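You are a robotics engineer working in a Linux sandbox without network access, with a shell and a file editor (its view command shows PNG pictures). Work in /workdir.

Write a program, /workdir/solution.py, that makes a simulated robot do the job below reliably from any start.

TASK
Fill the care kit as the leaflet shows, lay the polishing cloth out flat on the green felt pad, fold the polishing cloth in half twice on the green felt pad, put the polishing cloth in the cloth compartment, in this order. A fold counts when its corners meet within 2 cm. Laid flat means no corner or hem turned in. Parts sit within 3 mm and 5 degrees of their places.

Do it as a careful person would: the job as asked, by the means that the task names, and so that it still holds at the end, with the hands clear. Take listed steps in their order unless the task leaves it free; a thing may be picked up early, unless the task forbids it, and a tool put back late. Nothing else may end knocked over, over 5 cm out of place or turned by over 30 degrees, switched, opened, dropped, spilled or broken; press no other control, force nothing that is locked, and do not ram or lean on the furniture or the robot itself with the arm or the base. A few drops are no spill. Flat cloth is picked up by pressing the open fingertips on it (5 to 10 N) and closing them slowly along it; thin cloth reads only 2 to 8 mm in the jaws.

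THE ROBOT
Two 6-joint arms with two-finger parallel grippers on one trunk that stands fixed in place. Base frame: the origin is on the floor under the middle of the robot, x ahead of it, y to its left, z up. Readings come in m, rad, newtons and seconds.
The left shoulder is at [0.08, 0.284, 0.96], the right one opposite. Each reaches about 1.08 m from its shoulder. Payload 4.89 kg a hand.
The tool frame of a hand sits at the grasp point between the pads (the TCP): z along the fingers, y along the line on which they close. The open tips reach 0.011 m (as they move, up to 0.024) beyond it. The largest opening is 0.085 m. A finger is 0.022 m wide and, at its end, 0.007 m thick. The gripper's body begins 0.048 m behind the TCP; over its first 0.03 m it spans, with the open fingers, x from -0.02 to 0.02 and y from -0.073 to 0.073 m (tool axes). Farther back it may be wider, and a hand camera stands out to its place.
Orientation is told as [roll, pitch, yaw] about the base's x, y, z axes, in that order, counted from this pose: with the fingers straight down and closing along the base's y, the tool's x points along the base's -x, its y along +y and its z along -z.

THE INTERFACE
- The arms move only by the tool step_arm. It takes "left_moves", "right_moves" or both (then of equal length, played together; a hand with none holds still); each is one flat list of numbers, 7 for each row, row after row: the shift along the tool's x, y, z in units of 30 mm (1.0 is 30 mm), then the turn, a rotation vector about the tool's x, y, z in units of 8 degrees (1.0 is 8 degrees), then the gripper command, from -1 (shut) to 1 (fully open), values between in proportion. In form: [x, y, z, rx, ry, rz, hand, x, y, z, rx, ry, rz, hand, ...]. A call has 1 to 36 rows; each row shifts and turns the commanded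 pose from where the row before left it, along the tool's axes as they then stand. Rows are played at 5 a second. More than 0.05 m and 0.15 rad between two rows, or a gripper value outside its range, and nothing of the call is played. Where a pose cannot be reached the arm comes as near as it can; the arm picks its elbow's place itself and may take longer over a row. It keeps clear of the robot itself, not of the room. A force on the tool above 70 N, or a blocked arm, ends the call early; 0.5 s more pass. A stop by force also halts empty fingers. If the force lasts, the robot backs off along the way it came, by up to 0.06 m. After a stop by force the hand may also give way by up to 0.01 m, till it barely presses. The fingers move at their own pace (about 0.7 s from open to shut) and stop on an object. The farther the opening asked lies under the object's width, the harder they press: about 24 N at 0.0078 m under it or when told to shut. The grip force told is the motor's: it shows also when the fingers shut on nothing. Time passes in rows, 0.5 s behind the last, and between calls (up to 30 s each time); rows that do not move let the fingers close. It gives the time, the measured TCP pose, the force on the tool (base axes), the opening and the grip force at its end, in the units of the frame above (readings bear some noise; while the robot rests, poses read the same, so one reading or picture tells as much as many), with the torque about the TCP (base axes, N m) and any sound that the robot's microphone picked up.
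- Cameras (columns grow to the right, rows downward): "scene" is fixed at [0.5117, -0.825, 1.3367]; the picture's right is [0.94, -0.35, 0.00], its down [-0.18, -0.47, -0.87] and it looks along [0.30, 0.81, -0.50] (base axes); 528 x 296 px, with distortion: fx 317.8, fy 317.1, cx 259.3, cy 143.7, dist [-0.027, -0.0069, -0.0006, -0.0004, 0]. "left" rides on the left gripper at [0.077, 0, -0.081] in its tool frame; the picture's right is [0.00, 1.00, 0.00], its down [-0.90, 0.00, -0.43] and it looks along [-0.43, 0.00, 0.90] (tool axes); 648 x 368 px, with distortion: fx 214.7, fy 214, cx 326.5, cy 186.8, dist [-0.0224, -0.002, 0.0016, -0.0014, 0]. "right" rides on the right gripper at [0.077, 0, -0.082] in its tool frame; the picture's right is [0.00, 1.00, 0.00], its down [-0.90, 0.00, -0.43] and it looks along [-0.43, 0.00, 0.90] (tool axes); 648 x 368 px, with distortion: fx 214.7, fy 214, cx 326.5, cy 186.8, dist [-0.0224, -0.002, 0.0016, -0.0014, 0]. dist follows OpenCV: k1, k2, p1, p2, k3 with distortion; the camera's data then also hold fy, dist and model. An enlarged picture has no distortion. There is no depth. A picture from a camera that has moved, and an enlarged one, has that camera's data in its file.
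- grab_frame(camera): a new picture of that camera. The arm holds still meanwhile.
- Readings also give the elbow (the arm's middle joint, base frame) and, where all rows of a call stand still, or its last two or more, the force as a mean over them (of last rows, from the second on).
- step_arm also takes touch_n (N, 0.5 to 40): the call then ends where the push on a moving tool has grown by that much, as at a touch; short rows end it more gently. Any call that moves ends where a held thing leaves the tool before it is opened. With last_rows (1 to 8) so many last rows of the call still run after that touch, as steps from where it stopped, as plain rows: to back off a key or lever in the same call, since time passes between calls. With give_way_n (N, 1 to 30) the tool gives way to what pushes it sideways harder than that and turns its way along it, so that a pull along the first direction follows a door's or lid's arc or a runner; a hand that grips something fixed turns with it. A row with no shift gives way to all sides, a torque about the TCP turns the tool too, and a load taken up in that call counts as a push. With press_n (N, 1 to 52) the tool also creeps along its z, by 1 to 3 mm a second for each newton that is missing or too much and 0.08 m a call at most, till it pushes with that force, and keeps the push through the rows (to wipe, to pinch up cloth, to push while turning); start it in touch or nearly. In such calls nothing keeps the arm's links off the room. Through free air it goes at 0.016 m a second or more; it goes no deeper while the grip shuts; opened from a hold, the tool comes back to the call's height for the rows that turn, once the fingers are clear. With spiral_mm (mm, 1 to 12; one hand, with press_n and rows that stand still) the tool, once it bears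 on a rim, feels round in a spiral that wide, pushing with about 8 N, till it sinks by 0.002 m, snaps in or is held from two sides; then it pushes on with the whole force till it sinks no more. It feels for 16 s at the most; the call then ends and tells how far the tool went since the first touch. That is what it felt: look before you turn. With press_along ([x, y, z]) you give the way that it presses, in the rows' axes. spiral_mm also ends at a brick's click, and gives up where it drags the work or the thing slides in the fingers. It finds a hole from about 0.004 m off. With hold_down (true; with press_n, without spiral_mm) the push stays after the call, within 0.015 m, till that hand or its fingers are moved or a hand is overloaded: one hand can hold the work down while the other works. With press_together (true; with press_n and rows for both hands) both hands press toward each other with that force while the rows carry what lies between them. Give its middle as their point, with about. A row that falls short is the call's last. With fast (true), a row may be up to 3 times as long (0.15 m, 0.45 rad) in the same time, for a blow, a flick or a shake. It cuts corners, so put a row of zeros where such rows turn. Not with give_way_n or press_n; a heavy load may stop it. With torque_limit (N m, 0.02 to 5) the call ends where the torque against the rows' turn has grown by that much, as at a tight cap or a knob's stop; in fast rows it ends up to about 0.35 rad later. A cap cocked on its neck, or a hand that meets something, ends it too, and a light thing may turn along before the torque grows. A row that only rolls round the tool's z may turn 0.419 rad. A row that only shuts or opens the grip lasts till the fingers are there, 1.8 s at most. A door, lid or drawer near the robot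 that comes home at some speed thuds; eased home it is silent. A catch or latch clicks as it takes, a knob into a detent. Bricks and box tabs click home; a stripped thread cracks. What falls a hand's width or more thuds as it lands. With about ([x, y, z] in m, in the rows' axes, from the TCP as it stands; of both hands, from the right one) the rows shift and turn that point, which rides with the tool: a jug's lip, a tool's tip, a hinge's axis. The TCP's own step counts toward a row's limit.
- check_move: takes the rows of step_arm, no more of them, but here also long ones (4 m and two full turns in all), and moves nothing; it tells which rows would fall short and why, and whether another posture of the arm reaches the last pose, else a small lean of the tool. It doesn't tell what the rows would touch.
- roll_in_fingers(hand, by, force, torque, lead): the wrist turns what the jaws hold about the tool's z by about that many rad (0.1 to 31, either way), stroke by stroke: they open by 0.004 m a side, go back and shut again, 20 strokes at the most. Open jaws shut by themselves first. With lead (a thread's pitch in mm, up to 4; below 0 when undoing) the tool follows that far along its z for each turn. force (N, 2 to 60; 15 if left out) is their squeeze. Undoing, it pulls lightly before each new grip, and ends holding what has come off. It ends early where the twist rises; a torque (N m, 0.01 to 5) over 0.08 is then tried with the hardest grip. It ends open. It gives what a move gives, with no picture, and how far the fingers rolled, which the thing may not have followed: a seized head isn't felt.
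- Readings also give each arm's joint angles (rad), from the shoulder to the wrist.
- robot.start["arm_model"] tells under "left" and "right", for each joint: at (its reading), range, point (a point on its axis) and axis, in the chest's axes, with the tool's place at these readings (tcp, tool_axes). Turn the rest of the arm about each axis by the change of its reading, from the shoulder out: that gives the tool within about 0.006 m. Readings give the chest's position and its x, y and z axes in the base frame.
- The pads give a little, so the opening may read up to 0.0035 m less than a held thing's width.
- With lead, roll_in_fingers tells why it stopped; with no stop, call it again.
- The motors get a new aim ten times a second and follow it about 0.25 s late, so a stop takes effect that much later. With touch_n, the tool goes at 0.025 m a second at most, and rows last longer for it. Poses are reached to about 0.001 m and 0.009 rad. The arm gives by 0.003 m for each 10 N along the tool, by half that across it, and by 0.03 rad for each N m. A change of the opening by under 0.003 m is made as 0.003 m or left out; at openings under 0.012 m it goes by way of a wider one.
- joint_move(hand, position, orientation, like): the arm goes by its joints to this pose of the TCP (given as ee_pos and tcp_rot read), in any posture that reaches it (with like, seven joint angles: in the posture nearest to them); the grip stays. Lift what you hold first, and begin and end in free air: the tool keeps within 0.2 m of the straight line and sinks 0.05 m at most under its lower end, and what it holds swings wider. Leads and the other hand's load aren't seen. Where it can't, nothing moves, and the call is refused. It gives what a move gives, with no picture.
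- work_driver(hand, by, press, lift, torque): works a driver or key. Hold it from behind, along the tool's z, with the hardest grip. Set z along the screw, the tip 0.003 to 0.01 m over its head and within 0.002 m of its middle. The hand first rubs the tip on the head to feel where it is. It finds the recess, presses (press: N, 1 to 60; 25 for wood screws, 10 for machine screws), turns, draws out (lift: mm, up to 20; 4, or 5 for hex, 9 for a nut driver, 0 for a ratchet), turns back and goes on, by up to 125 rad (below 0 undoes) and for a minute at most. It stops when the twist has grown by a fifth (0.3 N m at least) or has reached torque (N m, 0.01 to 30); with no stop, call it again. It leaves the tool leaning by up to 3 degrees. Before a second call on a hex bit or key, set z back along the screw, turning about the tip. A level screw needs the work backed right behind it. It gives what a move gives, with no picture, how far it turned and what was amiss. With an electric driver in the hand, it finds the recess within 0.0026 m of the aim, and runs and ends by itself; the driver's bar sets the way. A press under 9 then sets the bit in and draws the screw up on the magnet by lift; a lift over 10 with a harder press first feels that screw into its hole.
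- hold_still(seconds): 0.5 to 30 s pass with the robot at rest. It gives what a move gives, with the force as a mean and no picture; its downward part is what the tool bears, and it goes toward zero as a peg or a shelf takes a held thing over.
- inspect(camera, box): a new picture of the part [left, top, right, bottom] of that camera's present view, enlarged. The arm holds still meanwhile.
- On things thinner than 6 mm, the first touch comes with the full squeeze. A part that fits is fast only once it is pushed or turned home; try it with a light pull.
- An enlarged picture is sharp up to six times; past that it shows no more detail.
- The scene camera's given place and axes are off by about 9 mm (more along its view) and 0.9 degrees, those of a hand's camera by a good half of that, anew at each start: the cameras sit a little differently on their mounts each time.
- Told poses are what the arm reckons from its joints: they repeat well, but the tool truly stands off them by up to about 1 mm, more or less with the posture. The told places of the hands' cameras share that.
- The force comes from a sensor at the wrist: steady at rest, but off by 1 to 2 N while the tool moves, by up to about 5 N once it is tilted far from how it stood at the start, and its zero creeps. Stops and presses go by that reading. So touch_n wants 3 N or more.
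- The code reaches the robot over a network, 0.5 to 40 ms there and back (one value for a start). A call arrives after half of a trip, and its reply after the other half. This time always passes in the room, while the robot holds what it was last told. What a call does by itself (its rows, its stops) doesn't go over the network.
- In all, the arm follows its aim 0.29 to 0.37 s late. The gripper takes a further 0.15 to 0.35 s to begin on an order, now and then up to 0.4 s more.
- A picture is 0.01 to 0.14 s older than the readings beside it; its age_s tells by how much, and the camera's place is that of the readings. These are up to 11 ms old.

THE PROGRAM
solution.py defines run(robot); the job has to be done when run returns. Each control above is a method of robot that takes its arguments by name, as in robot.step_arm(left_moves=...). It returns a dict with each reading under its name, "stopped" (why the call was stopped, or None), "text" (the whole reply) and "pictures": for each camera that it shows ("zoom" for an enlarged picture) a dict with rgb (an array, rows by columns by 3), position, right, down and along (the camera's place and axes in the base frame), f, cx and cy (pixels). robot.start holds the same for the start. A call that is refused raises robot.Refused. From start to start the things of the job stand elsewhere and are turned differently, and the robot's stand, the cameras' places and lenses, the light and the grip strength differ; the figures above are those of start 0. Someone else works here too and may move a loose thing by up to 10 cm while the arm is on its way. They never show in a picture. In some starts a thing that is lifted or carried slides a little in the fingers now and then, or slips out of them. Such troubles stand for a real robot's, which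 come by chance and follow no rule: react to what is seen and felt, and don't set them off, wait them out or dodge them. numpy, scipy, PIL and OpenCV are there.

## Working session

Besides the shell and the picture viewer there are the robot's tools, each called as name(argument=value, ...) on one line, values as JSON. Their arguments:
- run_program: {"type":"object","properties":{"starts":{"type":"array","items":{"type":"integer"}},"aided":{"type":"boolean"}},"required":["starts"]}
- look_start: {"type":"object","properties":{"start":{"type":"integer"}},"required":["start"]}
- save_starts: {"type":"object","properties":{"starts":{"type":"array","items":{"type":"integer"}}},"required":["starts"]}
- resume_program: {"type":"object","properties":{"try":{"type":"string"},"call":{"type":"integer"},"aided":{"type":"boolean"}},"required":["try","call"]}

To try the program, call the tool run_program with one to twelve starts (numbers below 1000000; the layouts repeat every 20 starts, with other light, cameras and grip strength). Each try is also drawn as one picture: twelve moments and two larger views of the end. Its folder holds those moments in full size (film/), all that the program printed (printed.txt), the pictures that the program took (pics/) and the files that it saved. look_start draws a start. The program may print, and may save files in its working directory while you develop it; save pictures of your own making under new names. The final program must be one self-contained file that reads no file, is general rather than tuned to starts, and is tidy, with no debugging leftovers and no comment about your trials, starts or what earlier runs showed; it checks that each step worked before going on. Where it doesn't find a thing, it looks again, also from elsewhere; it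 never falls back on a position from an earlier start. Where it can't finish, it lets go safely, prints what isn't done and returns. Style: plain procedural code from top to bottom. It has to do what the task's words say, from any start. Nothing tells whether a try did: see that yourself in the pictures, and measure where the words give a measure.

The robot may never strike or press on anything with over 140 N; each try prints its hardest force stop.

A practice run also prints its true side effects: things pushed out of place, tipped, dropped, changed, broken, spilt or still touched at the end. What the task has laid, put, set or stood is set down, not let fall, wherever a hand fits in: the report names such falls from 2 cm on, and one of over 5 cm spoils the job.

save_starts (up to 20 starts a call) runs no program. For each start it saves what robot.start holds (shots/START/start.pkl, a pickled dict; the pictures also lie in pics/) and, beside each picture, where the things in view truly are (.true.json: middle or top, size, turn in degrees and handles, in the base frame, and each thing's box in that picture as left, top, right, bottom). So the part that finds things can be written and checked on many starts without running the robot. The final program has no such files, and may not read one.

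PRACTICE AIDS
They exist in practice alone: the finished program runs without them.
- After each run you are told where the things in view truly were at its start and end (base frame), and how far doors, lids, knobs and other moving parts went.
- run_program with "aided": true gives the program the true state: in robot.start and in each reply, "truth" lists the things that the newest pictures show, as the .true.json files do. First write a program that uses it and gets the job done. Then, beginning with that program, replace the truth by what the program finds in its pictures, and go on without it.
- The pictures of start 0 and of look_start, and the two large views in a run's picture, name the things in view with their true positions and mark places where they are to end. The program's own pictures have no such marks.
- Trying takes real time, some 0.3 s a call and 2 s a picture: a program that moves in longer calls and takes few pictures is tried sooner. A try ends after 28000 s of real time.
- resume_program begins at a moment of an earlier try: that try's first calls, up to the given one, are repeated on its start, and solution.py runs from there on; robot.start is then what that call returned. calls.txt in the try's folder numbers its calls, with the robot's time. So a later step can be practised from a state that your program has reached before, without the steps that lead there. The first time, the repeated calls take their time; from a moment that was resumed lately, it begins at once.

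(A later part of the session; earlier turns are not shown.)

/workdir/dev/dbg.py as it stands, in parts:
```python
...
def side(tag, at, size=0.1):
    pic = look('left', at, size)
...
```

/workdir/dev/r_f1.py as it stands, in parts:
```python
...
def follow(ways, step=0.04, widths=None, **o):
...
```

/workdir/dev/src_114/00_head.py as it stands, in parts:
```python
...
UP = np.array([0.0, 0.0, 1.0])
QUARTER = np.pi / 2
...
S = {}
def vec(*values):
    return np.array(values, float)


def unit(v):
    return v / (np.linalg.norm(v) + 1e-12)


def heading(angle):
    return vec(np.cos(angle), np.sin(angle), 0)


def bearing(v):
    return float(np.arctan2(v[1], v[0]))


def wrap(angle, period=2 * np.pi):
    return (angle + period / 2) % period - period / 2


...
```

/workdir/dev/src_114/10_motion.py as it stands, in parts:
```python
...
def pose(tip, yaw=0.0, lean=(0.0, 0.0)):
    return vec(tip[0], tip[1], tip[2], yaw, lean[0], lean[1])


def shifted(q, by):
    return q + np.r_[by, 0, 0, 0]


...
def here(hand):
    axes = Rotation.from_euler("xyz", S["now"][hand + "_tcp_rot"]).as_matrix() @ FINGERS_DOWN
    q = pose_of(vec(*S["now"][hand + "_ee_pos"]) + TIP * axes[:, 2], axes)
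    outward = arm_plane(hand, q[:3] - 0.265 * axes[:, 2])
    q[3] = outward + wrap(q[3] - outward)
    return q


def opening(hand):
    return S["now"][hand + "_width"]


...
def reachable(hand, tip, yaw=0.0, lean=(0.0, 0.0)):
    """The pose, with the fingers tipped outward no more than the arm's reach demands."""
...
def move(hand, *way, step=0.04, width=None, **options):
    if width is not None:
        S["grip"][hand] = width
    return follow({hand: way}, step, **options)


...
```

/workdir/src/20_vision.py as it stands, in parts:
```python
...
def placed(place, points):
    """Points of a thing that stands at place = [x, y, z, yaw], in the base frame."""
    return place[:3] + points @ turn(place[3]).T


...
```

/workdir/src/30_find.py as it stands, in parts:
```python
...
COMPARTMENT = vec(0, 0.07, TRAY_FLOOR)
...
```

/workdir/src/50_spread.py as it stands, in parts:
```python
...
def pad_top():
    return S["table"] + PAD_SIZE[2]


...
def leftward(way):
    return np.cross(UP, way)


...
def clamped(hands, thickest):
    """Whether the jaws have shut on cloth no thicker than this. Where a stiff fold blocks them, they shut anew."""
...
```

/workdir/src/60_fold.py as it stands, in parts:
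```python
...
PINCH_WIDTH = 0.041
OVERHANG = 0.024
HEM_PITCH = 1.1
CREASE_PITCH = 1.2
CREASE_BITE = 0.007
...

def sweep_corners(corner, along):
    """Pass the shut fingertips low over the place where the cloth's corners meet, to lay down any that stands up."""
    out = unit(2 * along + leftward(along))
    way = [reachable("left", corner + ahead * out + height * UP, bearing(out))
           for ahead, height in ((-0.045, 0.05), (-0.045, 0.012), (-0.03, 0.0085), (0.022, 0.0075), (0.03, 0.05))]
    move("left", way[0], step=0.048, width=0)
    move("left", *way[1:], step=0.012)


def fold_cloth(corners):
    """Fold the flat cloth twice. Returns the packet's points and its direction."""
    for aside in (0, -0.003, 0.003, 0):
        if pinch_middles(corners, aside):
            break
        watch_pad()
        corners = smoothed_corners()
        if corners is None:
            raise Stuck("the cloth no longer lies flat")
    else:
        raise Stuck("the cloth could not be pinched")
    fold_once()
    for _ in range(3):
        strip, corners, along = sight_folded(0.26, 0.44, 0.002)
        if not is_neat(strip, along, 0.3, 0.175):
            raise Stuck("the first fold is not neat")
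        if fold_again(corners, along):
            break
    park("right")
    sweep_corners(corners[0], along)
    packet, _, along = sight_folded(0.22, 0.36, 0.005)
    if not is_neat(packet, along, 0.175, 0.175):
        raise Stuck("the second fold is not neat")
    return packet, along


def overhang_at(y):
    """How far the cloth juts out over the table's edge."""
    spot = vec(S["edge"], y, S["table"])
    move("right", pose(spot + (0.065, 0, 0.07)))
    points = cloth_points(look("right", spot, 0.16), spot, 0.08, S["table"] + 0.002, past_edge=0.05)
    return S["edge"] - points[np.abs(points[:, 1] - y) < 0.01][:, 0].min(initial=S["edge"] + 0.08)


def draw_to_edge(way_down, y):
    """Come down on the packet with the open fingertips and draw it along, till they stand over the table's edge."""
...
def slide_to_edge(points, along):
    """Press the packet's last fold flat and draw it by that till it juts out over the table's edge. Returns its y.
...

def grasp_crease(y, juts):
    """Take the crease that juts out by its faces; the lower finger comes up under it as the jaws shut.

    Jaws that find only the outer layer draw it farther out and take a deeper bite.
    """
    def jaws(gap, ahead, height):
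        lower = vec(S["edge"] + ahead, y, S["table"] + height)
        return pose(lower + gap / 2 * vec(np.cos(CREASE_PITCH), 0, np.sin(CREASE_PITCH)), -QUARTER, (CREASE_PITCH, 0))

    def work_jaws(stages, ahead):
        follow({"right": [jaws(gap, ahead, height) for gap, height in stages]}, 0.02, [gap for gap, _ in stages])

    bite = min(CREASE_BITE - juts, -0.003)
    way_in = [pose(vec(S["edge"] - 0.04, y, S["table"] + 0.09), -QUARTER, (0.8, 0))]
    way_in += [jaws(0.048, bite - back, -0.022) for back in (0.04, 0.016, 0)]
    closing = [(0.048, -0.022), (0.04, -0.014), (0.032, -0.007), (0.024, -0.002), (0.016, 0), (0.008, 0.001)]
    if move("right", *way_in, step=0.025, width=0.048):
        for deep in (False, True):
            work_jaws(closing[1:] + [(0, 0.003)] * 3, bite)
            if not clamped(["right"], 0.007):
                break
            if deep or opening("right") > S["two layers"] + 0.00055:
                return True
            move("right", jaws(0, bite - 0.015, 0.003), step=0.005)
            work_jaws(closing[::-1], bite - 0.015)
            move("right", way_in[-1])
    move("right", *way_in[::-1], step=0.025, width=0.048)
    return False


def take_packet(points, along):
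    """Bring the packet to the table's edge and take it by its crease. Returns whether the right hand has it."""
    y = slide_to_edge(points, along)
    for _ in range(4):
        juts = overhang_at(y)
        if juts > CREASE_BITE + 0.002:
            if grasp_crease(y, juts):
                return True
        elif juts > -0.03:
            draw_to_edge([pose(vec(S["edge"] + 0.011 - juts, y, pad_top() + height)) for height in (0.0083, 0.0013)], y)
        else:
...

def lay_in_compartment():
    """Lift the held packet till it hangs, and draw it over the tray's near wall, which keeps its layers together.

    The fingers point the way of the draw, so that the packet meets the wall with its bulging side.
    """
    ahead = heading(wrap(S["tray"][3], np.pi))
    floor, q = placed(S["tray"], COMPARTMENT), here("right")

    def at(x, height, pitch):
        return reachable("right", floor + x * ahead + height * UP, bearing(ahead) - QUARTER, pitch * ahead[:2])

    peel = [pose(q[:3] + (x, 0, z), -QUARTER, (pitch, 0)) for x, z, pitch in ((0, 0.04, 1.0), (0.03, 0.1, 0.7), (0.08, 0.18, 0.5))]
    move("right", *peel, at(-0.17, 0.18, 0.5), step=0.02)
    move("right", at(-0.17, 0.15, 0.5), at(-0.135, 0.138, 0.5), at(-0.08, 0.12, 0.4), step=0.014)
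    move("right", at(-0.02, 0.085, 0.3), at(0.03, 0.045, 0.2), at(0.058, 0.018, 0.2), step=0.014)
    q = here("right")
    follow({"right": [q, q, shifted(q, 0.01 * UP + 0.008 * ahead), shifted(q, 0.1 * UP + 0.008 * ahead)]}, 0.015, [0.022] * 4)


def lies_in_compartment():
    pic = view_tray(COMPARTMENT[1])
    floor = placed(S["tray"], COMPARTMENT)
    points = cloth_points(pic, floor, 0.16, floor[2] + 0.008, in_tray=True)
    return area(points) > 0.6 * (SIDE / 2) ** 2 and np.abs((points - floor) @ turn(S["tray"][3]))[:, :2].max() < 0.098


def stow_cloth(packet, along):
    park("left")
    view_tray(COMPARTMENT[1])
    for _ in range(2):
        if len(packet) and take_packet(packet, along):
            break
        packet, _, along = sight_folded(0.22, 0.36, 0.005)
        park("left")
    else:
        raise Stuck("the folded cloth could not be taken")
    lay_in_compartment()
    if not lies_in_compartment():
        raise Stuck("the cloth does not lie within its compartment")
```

```bash
cd /workdir; cp -r src dev/src_123; python3 - <<'E'
p='src/60_fold.py'; s=open(p).read()
s=s.replace("OVERHANG = 0.024","OVERHANG = 0.023")
old=s[s.index("def sweep_corners"):s.index("def fold_cloth")]
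new='''def sweep_corners(corner, along):
    """Pass the shut fingertips low over the place where the cloth's corners meet, to lay down any that stands up."""
    for out in (unit(2 * along + leftward(along)), unit(along + 2 * leftward(along))):
        way = [reachable("left", corner + ahead * out + height * UP, bearing(out) - QUARTER)
               for ahead, height in ((-0.04, 0.04), (-0.04, 0.012), (-0.026, 0.0085), (0.018, 0.0075), (0.026, 0.04))]
        move("left", way[0], step=0.048, width=0)
        move("left", *way[1:], step=0.012)


'''
s=s.replace(old,new)
old=s[s.index("def grasp_crease"):s.index("def lies_in_compartment")]
new='''def grasp_crease(y, juts):
    """Take the crease that juts out by its faces. Returns how deep it then lies in the jaws, or 0.

    The lower finger comes up under it as the jaws shut. Jaws that find only the outer layer draw it
    farther out and take a deeper bite.
    """
    def jaws(gap, ahead, height):
        lower = vec(S["edge"] + ahead, y, S["table"] + height)
        return pose(lower + gap / 2 * vec(np.cos(CREASE_PITCH), 0, np.sin(CREASE_PITCH)), -QUARTER, (CREASE_PITCH, 0))

    def work_jaws(stages, ahead):
        follow({"right": [jaws(gap, ahead, height) for gap, height in stages]}, 0.02, [gap for gap, _ in stages])

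    ahead = min(CREASE_BITE - juts, -0.003)
    way_in = [pose(vec(S["edge"] - 0.04, y, S["table"] + 0.09), -QUARTER, (0.8, 0))]
    way_in += [jaws(0.048, ahead - back, -0.022) for back in (0.04, 0.016, 0)]
    closing = [(0.048, -0.022), (0.04, -0.014), (0.032, -0.007), (0.024, -0.002), (0.016, 0), (0.008, 0.001)]
    if move("right", *way_in, step=0.025, width=0.048):
        for drawn_out in (0, 0.015):
            work_jaws(closing[1:] + [(0, 0.003)] * 3, ahead)
            if not clamped(["right"], 0.007):
                break
            if drawn_out or opening("right") > S["two layers"] + 0.00055:
                return juts + ahead + drawn_out
            move("right", jaws(0, ahead - 0.015, 0.003), step=0.005)
            work_jaws(closing[::-1], ahead - 0.015)
            move("right", way_in[-1])
    move("right", *way_in[::-1], step=0.025, width=0.048)
    return 0


def take_packet(points, along):
    """Bring the packet to the table's edge and take it by its crease. Returns how deep that lies in the jaws, or 0."""
    y = slide_to_edge(points, along)
    for _ in range(4):
        juts = overhang_at(y)
        if juts > CREASE_BITE + 0.002:
            bite = grasp_crease(y, juts)
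            if bite:
                return bite
        elif juts > -0.03:
            draw_to_edge([pose(vec(S["edge"] + 0.011 - juts, y, pad_top() + height)) for height in (0.0083, 0.0013)], y)
        else:
            break
    return 0


def lay_in_compartment(bite):
    """Lift the held packet till it hangs, and draw it over the tray's near wall, which keeps its layers together.

    The fingers point the way of the draw, so that the packet meets the wall with its bulging side.
    """
    ahead = heading(wrap(S["tray"][3], np.pi))
    floor, q = placed(S["tray"], COMPARTMENT), here("right")

    def at(x, height, pitch):
        return reachable("right", floor + x * ahead + height * UP, bearing(ahead) - QUARTER, pitch * ahead[:2])

    peel = [pose(q[:3] + (x, 0, z), -QUARTER, (pitch, 0)) for x, z, pitch in ((0, 0.04, 1.0), (0.03, 0.1, 0.7), (0.08, 0.18, 0.5))]
    move("right", *peel, at(-0.17, 0.18, 0.5), step=0.02)
    move("right", at(-0.17, 0.15, 0.5), at(-0.135, 0.138, 0.5), at(-0.08, 0.12, 0.4), step=0.014)
    move("right", at(-0.02, 0.085, 0.3), at(0.037 - bite, 0.045, 0.2), at(0.065 - bite, 0.018, 0.2), step=0.014)
    q = here("right")
    follow({"right": [q, q, shifted(q, 0.01 * UP + 0.008 * ahead), shifted(q, 0.1 * UP + 0.008 * ahead)]}, 0.015, [0.022] * 4)


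'''
s=s.replace(old,new)
s=s.replace('''        if len(packet) and take_packet(packet, along):
            break
''','''        bite = take_packet(packet, along) if len(packet) else 0
        if bite:
            break
''')
s=s.replace("    lay_in_compartment()\n","    lay_in_compartment(bite)\n")
open(p,'w').write(s)
E
./mk.sh r_full
```

```text
(no output)
```

run_program(starts=[403,404,406,407,408,410,411,413,414,415,416,418], aided=true)

```text
start 403: the program ran to its end; ended at 392 s after 202 calls; force stops 0; side effects: none; picture: runs/124_start403/film.png
truly, at the start (base frame, m): cork block middle [0.653, -0.134, 0.755], turned -90.0 degrees; wax tin middle [0.653, -0.056, 0.756], turned 169.0 degrees; wax brush middle [0.694, -0.377, 0.77], turned 8.0 degrees; oil bottle middle [0.668, -0.221, 0.786], turned -110.0 degrees; yellow wax stick middle [0.636, -0.363, 0.771], turned -131.0 degrees; red wax stick middle [0.735, -0.537, 0.771], turned -172.0 degrees; black wax stick middle [0.673, -0.459, 0.771], turned -133.0 degrees; polishing cloth middle [0.787, 0.511, 0.757], its own corners [[0.694, 0.546, 0.741], [0.695, 0.467, 0.749], [0.872, 0.515, 0.741], [0.86, 0.607, 0.743]], 28% lying open; green felt pad top [0.795, 0.165, 0.743], turned -90.0 degrees; cloth compartment top [0.862, -0.15, 0.746], turned -90.0 degrees; care kit tray middle [0.862, -0.22, 0.757], turned -90.0 degrees
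truly, at the end (base frame, m): cork block middle [0.832, -0.287, 0.761], turned -91.0 degrees; wax tin middle [0.92, -0.289, 0.762], turned 169.0 degrees; wax brush middle [0.92, -0.354, 0.776], turned 8.0 degrees; oil bottle middle [0.865, -0.354, 0.792], turned -111.0 degrees; yellow wax stick middle [0.785, -0.332, 0.777], turned -132.0 degrees; red wax stick middle [0.785, -0.369, 0.777], turned -172.0 degrees; black wax stick middle [0.817, -0.351, 0.777], turned -133.0 degrees; polishing cloth middle [0.863, -0.147, 0.749], its own corners [[0.788, -0.077, 0.748], [0.79, -0.08, 0.751], [0.8, -0.074, 0.747], [0.792, -0.079, 0.747]], 26% lying open; green felt pad top [0.795, 0.165, 0.743], turned -90.0 degrees; cloth compartment top [0.863, -0.148, 0.746], turned -90.0 degrees; care kit tray middle [0.862, -0.218, 0.757], turned -90.0 degrees
The job is done.
! held wax brush [-3.9, 0.0, -0.0]
= kit 182 probes 1121111 worst 2
! #153 t=286.8 pinch_middles/pinch l q=[0.9268,  w=0.0021 stopped in row 3 (right hand): the held thing left the tool;
! #153 t=286.8 pinch_middles/pinch r q=[0.6766,  w=0.0021 stopped in row 3 (right hand): the held thing left the tool;
= end True [[-2, 3, -3], [-8, -5, 0], [7, 2, -2], 'max', 12]
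392 830

start 404: the program ran to its end; ended at 556 s after 290 calls; force stops 0; side effects: none; picture: runs/124_start404/film.png
truly, at the start (base frame, m): cork block middle [0.689, -0.104, 0.755], turned -93.0 degrees; wax tin middle [0.712, -0.344, 0.756], turned 77.0 degrees; wax brush middle [0.627, -0.329, 0.77], turned -93.0 degrees; oil bottle middle [0.614, -0.265, 0.786], turned -2.0 degrees; yellow wax stick middle [0.714, -0.506, 0.771], turned -4.0 degrees; red wax stick middle [0.717, -0.262, 0.771], turned 30.0 degrees; black wax stick middle [0.898, -0.501, 0.771], turned -16.0 degrees; polishing cloth middle [0.872, 0.437, 0.757], its own corners [[0.802, 0.449, 0.741], [0.786, 0.382, 0.749], [0.955, 0.456, 0.741], [0.882, 0.538, 0.741]], 25% lying open; green felt pad top [0.795, 0.115, 0.743], turned -90.0 degrees; cloth compartment top [0.862, -0.2, 0.746], turned -90.0 degrees; care kit tray middle [0.862, -0.27, 0.757], turned -90.0 degrees
truly, at the end (base frame, m): cork block middle [0.831, -0.337, 0.761], turned -90.0 degrees; wax tin middle [0.92, -0.34, 0.762], turned -146.0 degrees; wax brush middle [0.923, -0.405, 0.776], turned -78.0 degrees; oil bottle middle [0.865, -0.404, 0.792], turned -2.0 degrees; yellow wax stick middle [0.786, -0.382, 0.777], turned -9.0 degrees; red wax stick middle [0.785, -0.42, 0.777], turned 30.0 degrees; black wax stick middle [0.818, -0.402, 0.777], turned -16.0 degrees; polishing cloth middle [0.865, -0.199, 0.749], its own corners [[0.788, -0.131, 0.748], [0.793, -0.133, 0.75], [0.801, -0.13, 0.747], [0.792, -0.134, 0.747]], 26% lying open; green felt pad top [0.795, 0.115, 0.743], turned -90.0 degrees; cloth compartment top [0.862, -0.2, 0.746], turned -90.0 degrees;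 care kit tray middle [0.862, -0.27, 0.757], turned -90.0 degrees
The job is done.
! #27 t=40.9 pack_part/pick_part r q=[0.7114, -  w=0.0768 stopped in row 5 (right hand): the force on the tool changed
! lying wax tin [0.687, -0.373, 0.74, 0.943] 0.36 [0.68, -0.384, 0.756]
! lying wax tin [0.684, -0.374, 0.74, 1.112] 0.39 [0.68, -0.384, 0.756]
! #47 t=68.4 carry_part/<genexpr> r q=[0.6948,   w=0.0 stopped in row 1 (right hand): the held thing left the tool; th
! lying wax tin [0.682, -0.38, 0.74, 1.129] 0.62 [0.682, -0.38, 0.756]
! stand_up wax tin True
! lying wax tin [0.675, 0.005, 0.743, -0.01] 0.37 [0.668, 0.008, 0.771]
! lying wax tin [0.667, 0.009, 0.743, 3.135] 0.68 [0.668, 0.008, 0.771]
! stand_up wax tin True
! #164 t=281.1 carry_part/<genexpr> r q=[0.7132  w=0.0 stopped in row 5 (right hand): the held thing left the tool; th
! sight_tray [0.8619, -0.2699, 0.7397, -0.0056]
! lying yellow wax stick [0.717, -0.482, 0.74, 4.618] 0.28 [0.714, -0.506, 0.771]
= kit 339 probes 1111111 worst 2
= end True [[-5, 2, -2], [-9, -4, 0], [6, 0, -2], 'max', 13]
556 943

start 406: the program ran to its end; ended at 428 s after 230 calls; force stops 0; side effects: none; picture: runs/124_start406/film.png
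truly, at the start (base frame, m): cork block middle [0.671, -0.163, 0.755], turned -71.0 degrees; wax tin middle [0.676, -0.055, 0.756], turned -82.0 degrees; wax brush middle [0.715, -0.524, 0.77], turned -51.0 degrees; oil bottle middle [0.717, -0.283, 0.786], turned 118.0 degrees; yellow wax stick middle [0.636, -0.459, 0.771], turned 116.0 degrees; red wax stick middle [0.653, -0.281, 0.771], turned -88.0 degrees; black wax stick middle [0.652, -0.358, 0.771], turned -99.0 degrees; polishing cloth middle [0.813, 0.548, 0.755], its own corners [[0.731, 0.549, 0.741], [0.729, 0.48, 0.75], [0.919, 0.574, 0.741], [0.802, 0.639, 0.741]], 29% lying open; green felt pad top [0.795, 0.165, 0.743], turned -90.0 degrees; cloth compartment top [0.862, -0.15, 0.746], turned -90.0 degrees; care kit tray middle [0.862, -0.22, 0.757], turned -90.0 degrees
truly, at the end (base frame, m): cork block middle [0.832, -0.288, 0.761], turned -90.0 degrees; wax tin middle [0.919, -0.288, 0.762], turned -83.0 degrees; wax brush middle [0.922, -0.353, 0.776], turned -50.0 degrees; oil bottle middle [0.866, -0.353, 0.792], turned 119.0 degrees; yellow wax stick middle [0.786, -0.33, 0.777], turned 116.0 degrees; red wax stick middle [0.786, -0.369, 0.777], turned -88.0 degrees; black wax stick middle [0.818, -0.35, 0.777], turned -100.0 degrees; polishing cloth middle [0.867, -0.146, 0.749], its own corners [[0.792, -0.079, 0.748], [0.795, -0.082, 0.751], [0.805, -0.072, 0.747], [0.796, -0.079, 0.747]], 27% lying open; green felt pad top [0.795, 0.165, 0.743], turned -90.0 degrees; cloth compartment top [0.862, -0.149, 0.746], turned -90.0 degrees; care kit tray middle [0.862, -0.219, 0.757], turned -90.0 degrees
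The job is done.
! #42 t=66.6 carry_part/<genexpr> r q=[0.8318,   w=0.0232 stopped in row 7 (right hand): the held thing left the tool;
! sight_tray [0.862, -0.22, 0.7395, -0.0033]
! on tray cork block [0.822, -0.281, 0.762, 0.209] [0.821, -0.282, 0.777]
= kit 217 probes 1511111 worst 2
= end True [[-3, 3, -3], [-9, -7, 0], [7, 5, -2], 'max', 15]
428 850

start 407: the program ran to its end; ended at 399 s after 207 calls; force stops 0; side effects: none; picture: runs/124_start407/film.png
truly, at the start (base frame, m): cork block middle [0.669, -0.192, 0.755], turned 106.0 degrees; wax tin middle [0.67, -0.067, 0.756], turned -107.0 degrees; wax brush middle [0.696, -0.291, 0.77], turned -3.0 degrees; oil bottle middle [0.779, -0.436, 0.786], turned -110.0 degrees; yellow wax stick middle [0.691, -0.342, 0.771], turned -128.0 degrees; red wax stick middle [0.73, -0.413, 0.771], turned 91.0 degrees; black wax stick middle [0.66, -0.5, 0.771], turned 45.0 degrees; polishing cloth middle [0.806, 0.419, 0.756], its own corners [[0.698, 0.436, 0.747], [0.721, 0.362, 0.749], [0.902, 0.429, 0.741], [0.87, 0.509, 0.741]], 29% lying open; green felt pad top [0.795, 0.165, 0.743], turned -90.0 degrees; cloth compartment top [0.862, -0.15, 0.746], turned -90.0 degrees
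truly, at the end (base frame, m): cork block middle [0.831, -0.288, 0.761], turned 90.0 degrees; wax tin middle [0.919, -0.289, 0.762], turned -107.0 degrees; wax brush middle [0.921, -0.355, 0.776], turned -14.0 degrees; oil bottle middle [0.866, -0.354, 0.792], turned -110.0 degrees; yellow wax stick middle [0.787, -0.331, 0.777], turned -128.0 degrees; red wax stick middle [0.785, -0.369, 0.777], turned 91.0 degrees; black wax stick middle [0.818, -0.351, 0.777], turned 45.0 degrees; polishing cloth middle [0.864, -0.147, 0.749], its own corners [[0.791, -0.075, 0.748], [0.793, -0.081, 0.751], [0.804, -0.072, 0.747], [0.795, -0.077, 0.747]], 26% lying open; green felt pad top [0.795, 0.165, 0.743], turned -90.0 degrees; cloth compartment top [0.862, -0.149, 0.746], turned -90.0 degrees; care kit tray middle [0.862, -0.219, 0.757], turned -90.0 degrees
The job is done.
= kit 186 probes 1311111 worst 1
= end True [[-2, 6, -3], [-9, -5, 0], [8, 4, -2], 'max', 15]
399 795

start 408: the program ran to its end; ended at 400 s after 205 calls; force stops 0; side effects: none; picture: runs/124_start408/film.png
truly, at the start (base frame, m): cork block middle [0.735, -0.18, 0.755], turned 99.0 degrees; wax tin middle [0.702, -0.076, 0.756], turned 173.0 degrees; wax brush middle [0.838, -0.513, 0.77], turned -90.0 degrees; oil bottle middle [0.725, -0.264, 0.786], turned 82.0 degrees; yellow wax stick middle [0.784, -0.277, 0.771], turned -104.0 degrees; red wax stick middle [0.683, -0.375, 0.771], turned 87.0 degrees; black wax stick middle [0.84, -0.419, 0.771], turned 63.0 degrees; polishing cloth middle [0.831, 0.504, 0.756], its own corners [[0.73, 0.5, 0.741], [0.766, 0.43, 0.749], [0.912, 0.546, 0.741], [0.797, 0.59, 0.741]], 26% lying open; green felt pad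 top [0.845, 0.165, 0.743], turned -90.0 degrees; cloth compartment top [0.912, -0.15, 0.746], turned -90.0 degrees
truly, at the end (base frame, m): cork block middle [0.881, -0.287, 0.761], turned 90.0 degrees; wax tin middle [0.969, -0.289, 0.762], turned 173.0 degrees; wax brush middle [0.972, -0.353, 0.776], turned -90.0 degrees; oil bottle middle [0.916, -0.353, 0.792], turned 82.0 degrees; yellow wax stick middle [0.835, -0.332, 0.777], turned -103.0 degrees; red wax stick middle [0.835, -0.369, 0.777], turned 86.0 degrees; black wax stick middle [0.868, -0.35, 0.777], turned 113.0 degrees; polishing cloth middle [0.918, -0.146, 0.749], its own corners [[0.843, -0.079, 0.748], [0.846, -0.079, 0.751], [0.855, -0.073, 0.747], [0.846, -0.08, 0.747]], 27% lying open; green felt pad top [0.845, 0.165, 0.743], turned -90.0 degrees; cloth compartment top [0.912, -0.149, 0.746], turned -90.0 degrees; care kit tray middle [0.912, -0.219, 0.757], turned -90.0 degrees
The job is done.
= kit 187 probes 1311111 worst 1
= end True [[-3, 0, -3], [-9, -7, 0], [6, 2, -2], 'max', 13]
400 812

start 410: the program ran to its end; ended at 382 s after 197 calls; force stops 0; side effects: none; picture: runs/124_start410/film.png
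truly, at the start (base frame, m): cork block middle [0.698, -0.188, 0.755], turned -95.0 degrees; wax tin middle [0.645, -0.095, 0.756], turned -58.0 degrees; wax brush middle [0.684, -0.551, 0.77], turned -96.0 degrees; oil bottle middle [0.675, -0.259, 0.786], turned -121.0 degrees; yellow wax stick middle [0.71, -0.388, 0.771], turned -129.0 degrees; red wax stick middle [0.71, -0.329, 0.771], turned -61.0 degrees; black wax stick middle [0.617, -0.228, 0.771], turned 140.0 degrees; polishing cloth middle [0.843, 0.473, 0.758], its own corners [[0.76, 0.499, 0.742], [0.764, 0.425, 0.755], [0.949, 0.477, 0.741], [0.847, 0.566, 0.741]], 26% lying open; green felt pad top [0.795, 0.115, 0.743], turned -90.0 degrees; cloth compartment top [0.862, -0.2, 0.746], turned -90.0 degrees
truly, at the end (base frame, m): cork block middle [0.831, -0.337, 0.761], turned -90.0 degrees; wax tin middle [0.921, -0.338, 0.762], turned -58.0 degrees; wax brush middle [0.922, -0.403, 0.776], turned -96.0 degrees; oil bottle middle [0.866, -0.402, 0.792], turned -121.0 degrees; yellow wax stick middle [0.786, -0.381, 0.777], turned -129.0 degrees; red wax stick middle [0.786, -0.418, 0.777], turned -61.0 degrees; black wax stick middle [0.818, -0.4, 0.777], turned 141.0 degrees; polishing cloth middle [0.866, -0.197, 0.749], its own corners [[0.793, -0.126, 0.748], [0.795, -0.131, 0.75], [0.805, -0.122, 0.747], [0.797, -0.128, 0.747]], 27% lying open; green felt pad top [0.795, 0.115, 0.743], turned -90.0 degrees; cloth compartment top [0.862, -0.198, 0.746], turned -90.0 degrees; care kit tray middle [0.862, -0.268, 0.757], turned -90.0 degrees
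The job is done.
= kit 177 probes 1111111 worst 1
= end True [[-2, 5, -2], [-8, -6, 0], [7, 4, -2], 'max', 14]
382 808

start 411: the program ran to its end; ended at 404 s after 204 calls; force stops 0; side effects: none; picture: runs/124_start411/film.png
truly, at the start (base frame, m): cork block middle [0.687, -0.068, 0.755], turned -80.0 degrees; wax tin middle [0.674, -0.245, 0.756], turned -44.0 degrees; wax brush middle [0.73, -0.421, 0.77], turned -133.0 degrees; oil bottle middle [0.691, -0.147, 0.786], turned -55.0 degrees; yellow wax stick middle [0.627, -0.153, 0.771], turned -46.0 degrees; red wax stick middle [0.636, -0.349, 0.771], turned -123.0 degrees; black wax stick middle [0.728, -0.326, 0.771], turned -25.0 degrees; polishing cloth middle [0.772, 0.597, 0.755], its own corners [[0.661, 0.58, 0.741], [0.707, 0.512, 0.748], [0.853, 0.634, 0.741], [0.731, 0.681, 0.741]], 33% lying open; green felt pad top [0.795, 0.215, 0.743], turned -90.0 degrees; cloth compartment top [0.862, -0.1, 0.746], turned -90.0 degrees; care kit tray middle [0.862, -0.17, 0.757], turned -90.0 degrees
truly, at the end (base frame, m): cork block middle [0.831, -0.237, 0.761], turned -90.0 degrees; wax tin middle [0.919, -0.239, 0.762], turned -45.0 degrees; wax brush middle [0.921, -0.305, 0.776], turned -134.0 degrees; oil bottle middle [0.866, -0.306, 0.792], turned -56.0 degrees; yellow wax stick middle [0.786, -0.283, 0.777], turned -46.0 degrees; red wax stick middle [0.786, -0.321, 0.777], turned -123.0 degrees; black wax stick middle [0.818, -0.303, 0.777], turned -25.0 degrees; polishing cloth middle [0.865, -0.096, 0.749], its own corners [[0.792, -0.024, 0.748], [0.794, -0.028, 0.752], [0.803, -0.023, 0.747], [0.795, -0.029, 0.747]], 26% lying open; green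 felt pad top [0.795, 0.215, 0.743], turned -90.0 degrees; cloth compartment top [0.862, -0.1, 0.746], turned -90.0 degrees; care kit tray middle [0.862, -0.17, 0.757], turned -90.0 degrees
The job is done.
= kit 192 probes 1311111 worst 2
= end True [[-2, 4, -4], [-8, -6, 0], [6, 0, -3], 'max', 11]
404 809

start 413: the program ran to its end; ended at 448 s after 232 calls; force stops 0; side effects: none; picture: runs/124_start413/film.png
truly, at the start (base frame, m): cork block middle [0.644, -0.224, 0.755], turned -180.0 degrees; wax tin middle [0.677, -0.13, 0.756], turned -87.0 degrees; wax brush middle [0.691, -0.362, 0.77], turned -79.0 degrees; oil bottle middle [0.619, -0.343, 0.786], turned 49.0 degrees; yellow wax stick middle [0.722, -0.232, 0.771], turned -28.0 degrees; red wax stick middle [0.699, -0.518, 0.771], turned -107.0 degrees; black wax stick middle [0.669, -0.432, 0.771], turned -18.0 degrees; polishing cloth middle [0.833, 0.373, 0.757], its own corners [[0.734, 0.395, 0.741], [0.748, 0.313, 0.749], [0.925, 0.394, 0.743], [0.815, 0.469, 0.741]], 28% lying open; green felt pad top [0.795, 0.115, 0.743], turned -90.0 degrees; cloth compartment top [0.862, -0.2, 0.746], turned -90.0 degrees
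truly, at the end (base frame, m): cork block middle [0.832, -0.338, 0.761], turned 90.0 degrees; wax tin middle [0.92, -0.338, 0.762], turned -88.0 degrees; wax brush middle [0.922, -0.404, 0.776], turned -78.0 degrees; oil bottle middle [0.864, -0.404, 0.792], turned 101.0 degrees; yellow wax stick middle [0.786, -0.382, 0.777], turned -28.0 degrees; red wax stick middle [0.785, -0.42, 0.777], turned -107.0 degrees; black wax stick middle [0.818, -0.402, 0.777], turned -18.0 degrees; polishing cloth middle [0.874, -0.195, 0.75], its own corners [[0.807, -0.127, 0.747], [0.809, -0.128, 0.75], [0.803, -0.137, 0.747], [0.789, -0.133, 0.747]], 28% lying open; green felt pad top [0.795, 0.115, 0.743], turned -90.0 degrees; cloth compartment top [0.862, -0.199, 0.746], turned -90.0 degrees; care kit tray middle [0.862, -0.269, 0.757], turned -90.0 degrees
The job is done.
! #72 t=114.8 carry_part/<genexpr> r q=[0.6277,  w=0.0 stopped in row 1 (right hand): the held thing left the tool; th
! sight_tray [0.8629, -0.2686, 0.7393, -0.0016]
! lying oil bottle [0.669, -0.387, 0.739, 5.61] 0.68 [0.668, -0.387, 0.757]
! stand_up oil bottle True
= kit 235 probes 1311111 worst 2
= end True [[-2, 1, -3], [-14, 4, 0], [-12, -8, -2], 'max', 21]
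448 871

start 414: the program ran to its end; ended at 146 s after 107 calls; force stops 0; side effects: none; picture: runs/124_start414/film.png
truly, at the start (base frame, m): cork block middle [0.66, -0.125, 0.755], turned 68.0 degrees; wax tin middle [0.701, -0.293, 0.756], turned 47.0 degrees; wax brush middle [0.713, -0.377, 0.77], turned -84.0 degrees; oil bottle middle [0.769, -0.482, 0.786], turned -110.0 degrees; yellow wax stick middle [0.635, -0.289, 0.771], turned 92.0 degrees; red wax stick middle [0.773, -0.532, 0.771], turned 103.0 degrees; black wax stick middle [0.706, -0.501, 0.771], turned 132.0 degrees; polishing cloth middle [0.752, 0.403, 0.755], its own corners [[0.633, 0.423, 0.743], [0.657, 0.356, 0.751], [0.837, 0.411, 0.741], [0.787, 0.506, 0.745]], 30% lying open; green felt pad top [0.795, 0.115, 0.743], turned -90.0 degrees; cloth compartment top [0.862, -0.2, 0.746], turned -90.0 degrees; care kit tray middle [0.862, -0.27, 0.757], turned -90.0 degrees
truly, at the end (base frame, m): cork block middle [0.743, -0.246, 0.779], turned 75.0 degrees; wax tin middle [0.921, -0.34, 0.762], turned 46.0 degrees; wax brush middle [0.713, -0.377, 0.77], turned -84.0 degrees; oil bottle middle [0.769, -0.482, 0.786], turned -110.0 degrees; yellow wax stick middle [0.635, -0.289, 0.771], turned 92.0 degrees; red wax stick middle [0.773, -0.532, 0.771], turned 103.0 degrees; black wax stick middle [0.706, -0.501, 0.771], turned 132.0 degrees; polishing cloth middle [0.752, 0.403, 0.755], its own corners [[0.633, 0.423, 0.743], [0.657, 0.356, 0.751], [0.837, 0.411, 0.741], [0.787, 0.506, 0.745]], 30% lying open; green felt pad top [0.795, 0.115, 0.743], turned -90.0 degrees; cloth compartment top [0.862, -0.2, 0.746], turned -90.0 degrees; care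 kit tray middle [0.862, -0.27, 0.757], turned -90.0 degrees
Stopped, as the cork block could not be packed. Not done: fill the care kit; lay the cloth out flat; fold the cloth twice; put the cloth in its compartment.
! #43 t=61.6 carry_part/<genexpr> r q=[0.6609,   w=0.0392 stopped in row 3 (right hand): the held thing left the tool;
! sight_tray [0.8633, -0.2726, 0.7395, -0.0078]
! #62 t=88.3 carry_part/<genexpr> r q=[0.8201,   w=0.0156 stopped in row 9 (right hand): the held thing left the tool;
! sight_tray [0.8631, -0.2725, 0.7395, -0.0075]
! sight_tray [0.8635, -0.2728, 0.7395, -0.0069]
! sight_tray [0.8635, -0.2728, 0.7395, -0.0079]
! sight_tray [0.8634, -0.2727, 0.7395, -0.0075]
146 240

start 415: the program ran to its end; ended at 314 s after 215 calls; force stops 0; side effects: none; picture: runs/124_start415/film.png
truly, at the start (base frame, m): cork block middle [0.685, -0.12, 0.755], turned -87.0 degrees; wax tin middle [0.633, -0.261, 0.756], turned -30.0 degrees; wax brush middle [0.682, -0.557, 0.77], turned 113.0 degrees; oil bottle middle [0.696, -0.445, 0.786], turned 168.0 degrees; yellow wax stick middle [0.629, -0.41, 0.771], turned -110.0 degrees; red wax stick middle [0.714, -0.305, 0.771], turned 64.0 degrees; black wax stick middle [0.717, -0.364, 0.771], turned -68.0 degrees; polishing cloth middle [0.865, 0.424, 0.757], its own corners [[0.783, 0.492, 0.742], [0.759, 0.416, 0.75], [0.956, 0.38, 0.741], [0.958, 0.495, 0.741]], 29% lying open; green felt pad top [0.795, 0.115, 0.743], turned -90.0 degrees; cloth compartment top [0.862, -0.2, 0.746], turned -90.0 degrees; care kit tray middle [0.862, -0.27, 0.757], turned -90.0 degrees
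truly, at the end (base frame, m): cork block middle [0.833, -0.337, 0.761], turned -90.0 degrees; wax tin middle [0.921, -0.338, 0.762], turned -39.0 degrees; wax brush middle [0.922, -0.403, 0.776], turned 113.0 degrees; oil bottle middle [0.866, -0.404, 0.792], turned 167.0 degrees; yellow wax stick middle [0.786, -0.379, 0.777], turned -111.0 degrees; red wax stick middle [0.785, -0.419, 0.777], turned 55.0 degrees; black wax stick middle [0.751, -0.379, 0.771], turned -78.0 degrees; polishing cloth middle [0.865, 0.424, 0.757], its own corners [[0.783, 0.492, 0.742], [0.759, 0.416, 0.75], [0.956, 0.38, 0.741], [0.958, 0.495, 0.741]], 29% lying open; green felt pad top [0.795, 0.115, 0.743], turned -90.0 degrees; cloth compartment top [0.862, -0.198, 0.746], turned -90.0 degrees; care kit tray middle [0.862, -0.268, 0.757], turned -90.0 degrees
Stopped, as the black wax stick could not be packed. Not done: fill the care kit; lay the cloth out flat; fold the cloth twice; put the cloth in its compartment.
! #29 t=44.6 carry_part/<genexpr> r q=[0.6339,   w=0.0437 stopped in row 5 (right hand): the held thing left the tool;
! lying wax tin [0.627, -0.258, 0.74, 2.532] 0.25 [0.637, -0.265, 0.756]
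! lying wax tin [0.641, -0.277, 0.74, 5.011] 0.27 [0.637, -0.265, 0.756]
! #124 t=196.6 carry_part/<genexpr> r q=[0.8081  w=0.0 stopped in row 4 (right hand): the held thing left the tool; th
! sight_tray [0.8624, -0.2686, 0.7396, -0.0095]
! lying black wax stick [1.002, -0.12, 0.74, 4.624] 0.0 [0.751, -0.379, 0.771]
! on tray black wax stick [0.846, -0.434, 0.774, 0.0] [0.751, -0.379, 0.771]
! sight_tray [0.8627, -0.2693, 0.7396, -0.01]
! lying black wax stick [1.006, -0.049, 0.74, 1.608] 0.48 [0.751, -0.379, 0.771]
! on tray black wax stick [0.849, -0.436, 0.774, 0.0] [0.751, -0.379, 0.771]
! sight_tray [0.8624, -0.2697, 0.7396, -0.0087]
! lying black wax stick [0.998, -0.211, 0.74, 4.744] 0.59 [0.751, -0.379, 0.771]
! lying black wax stick [0.996, -0.169, 0.74, 1.601] 0.7 [0.751, -0.379, 0.771]
! lying black wax stick [0.995, -0.139, 0.74, 4.745] 0.69 [0.751, -0.379, 0.771]
! lying black wax stick [0.997, -0.219, 0.74, 1.602] 0.79 [0.751, -0.379, 0.771]
! lying black wax stick [0.975, 0.104, 0.74, 3.867] 0.16 [0.751, -0.379, 0.771]
! on tray black wax stick [0.847, -0.434, 0.774, 0.0] [0.751, -0.379, 0.771]
! sight_tray [0.8622, -0.2694, 0.7396, -0.0117]
! lying black wax stick [1.009, -0.116, 0.74, 1.604] 0.34 [0.751, -0.379, 0.771]
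! on tray black wax stick [0.847, -0.435, 0.774, 0.0] [0.751, -0.379, 0.771]
! sight_tray [0.8622, -0.2689, 0.7396, -0.0088]
! lying black wax stick [1.007, -0.062, 0.74, 1.6] 0.29 [0.751, -0.379, 0.771]
! on tray black wax stick [0.849, -0.436, 0.774, 0.0] [0.751, -0.379, 0.771]
314 464

start 416: the program ran to its end; ended at 408 s after 212 calls; force stops 0; side effects: none; picture: runs/124_start416/film.png
truly, at the start (base frame, m): cork block middle [0.695, -0.23, 0.755], turned -97.0 degrees; wax tin middle [0.709, -0.096, 0.756], turned -87.0 degrees; wax brush middle [0.7, -0.333, 0.77], turned 81.0 degrees; oil bottle middle [0.651, -0.428, 0.786], turned 133.0 degrees; yellow wax stick middle [0.61, -0.147, 0.771], turned -110.0 degrees; red wax stick middle [0.636, -0.313, 0.771], turned 164.0 degrees; black wax stick middle [0.688, -0.171, 0.771], turned 1.0 degrees; polishing cloth middle [0.785, 0.488, 0.756], its own corners [[0.712, 0.532, 0.748], [0.69, 0.456, 0.749], [0.881, 0.455, 0.741], [0.826, 0.576, 0.744]], 31% lying open; green felt pad top [0.795, 0.115, 0.743], turned -90.0 degrees; cloth compartment top [0.862, -0.2, 0.746], turned -90.0 degrees; care kit tray middle [0.862, -0.27, 0.757], turned -90.0 degrees
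truly, at the end (base frame, m): cork block middle [0.832, -0.338, 0.761], turned -90.0 degrees; wax tin middle [0.921, -0.338, 0.762], turned -87.0 degrees; wax brush middle [0.922, -0.404, 0.776], turned 81.0 degrees; oil bottle middle [0.866, -0.404, 0.792], turned 132.0 degrees; yellow wax stick middle [0.786, -0.381, 0.777], turned -111.0 degrees; red wax stick middle [0.785, -0.419, 0.777], turned 164.0 degrees; black wax stick middle [0.818, -0.401, 0.777], turned 2.0 degrees; polishing cloth middle [0.866, -0.198, 0.749], its own corners [[0.792, -0.129, 0.748], [0.794, -0.133, 0.752], [0.805, -0.124, 0.747], [0.796, -0.129, 0.747]], 27% lying open; green felt pad top [0.795, 0.115, 0.743], turned -90.0 degrees; cloth compartment top [0.862, -0.199, 0.746], turned -90.0 degrees; care kit tray middle [0.862, -0.269, 0.757], turned -90.0 degrees
The job is done.
! sight_tray [0.8627, -0.2706, 0.7394, -0.0012]
= kit 200 probes 1111111 worst 2
= end True [[-2, 4, -4], [-9, -5, 0], [8, 4, -3], 'max', 15]
408 807

start 418: the program ran to its end; ended at 463 s after 248 calls; force stops 0; side effects: none; picture: runs/124_start418/film.png
truly, at the start (base frame, m): cork block middle [0.702, -0.263, 0.755], turned -163.0 degrees; wax tin middle [0.687, -0.129, 0.756], turned 29.0 degrees; wax brush middle [0.638, -0.415, 0.77], turned -61.0 degrees; oil bottle middle [0.71, -0.354, 0.786], turned -90.0 degrees; yellow wax stick middle [0.76, -0.484, 0.771], turned -54.0 degrees; red wax stick middle [0.637, -0.269, 0.771], turned 52.0 degrees; black wax stick middle [0.757, -0.537, 0.771], turned 143.0 degrees; polishing cloth middle [0.854, 0.445, 0.755], its own corners [[0.746, 0.434, 0.741], [0.779, 0.367, 0.75], [0.933, 0.49, 0.741], [0.857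, 0.543, 0.741]], 28% lying open; green felt pad top [0.795, 0.115, 0.743], turned -90.0 degrees; cloth compartment top [0.862, -0.2, 0.746], turned -90.0 degrees; care kit tray middle [0.862, -0.27, 0.757], turned -90.0 degrees
truly, at the end (base frame, m): cork block middle [0.83, -0.337, 0.761], turned -90.0 degrees; wax tin middle [0.919, -0.339, 0.762], turned 28.0 degrees; wax brush middle [0.92, -0.404, 0.776], turned -61.0 degrees; oil bottle middle [0.864, -0.404, 0.792], turned -91.0 degrees; yellow wax stick middle [0.784, -0.381, 0.777], turned -79.0 degrees; red wax stick middle [0.784, -0.42, 0.777], turned 52.0 degrees; black wax stick middle [0.818, -0.401, 0.777], turned 142.0 degrees; polishing cloth middle [0.863, -0.192, 0.749], its own corners [[0.791, -0.119, 0.748], [0.795, -0.123, 0.75], [0.801, -0.119, 0.747], [0.795, -0.122, 0.747]], 25% lying open; green felt pad top [0.795, 0.115, 0.743], turned -90.0 degrees; cloth compartment top [0.862, -0.198, 0.746], turned -90.0 degrees; care kit tray middle [0.861, -0.268, 0.757], turned -90.0 degrees
The job is done.
! held cork block [-3.1, -0.5, 0.4]
! seat failed cork block
! sight_tray [0.8609, -0.2716, 0.7392, -0.0106]
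= kit 253 probes 19111111 worst 2
= end True [[-4, 4, -2], [-6, -3, 0], [5, 0, -2], 'max', 10]
462 866
```

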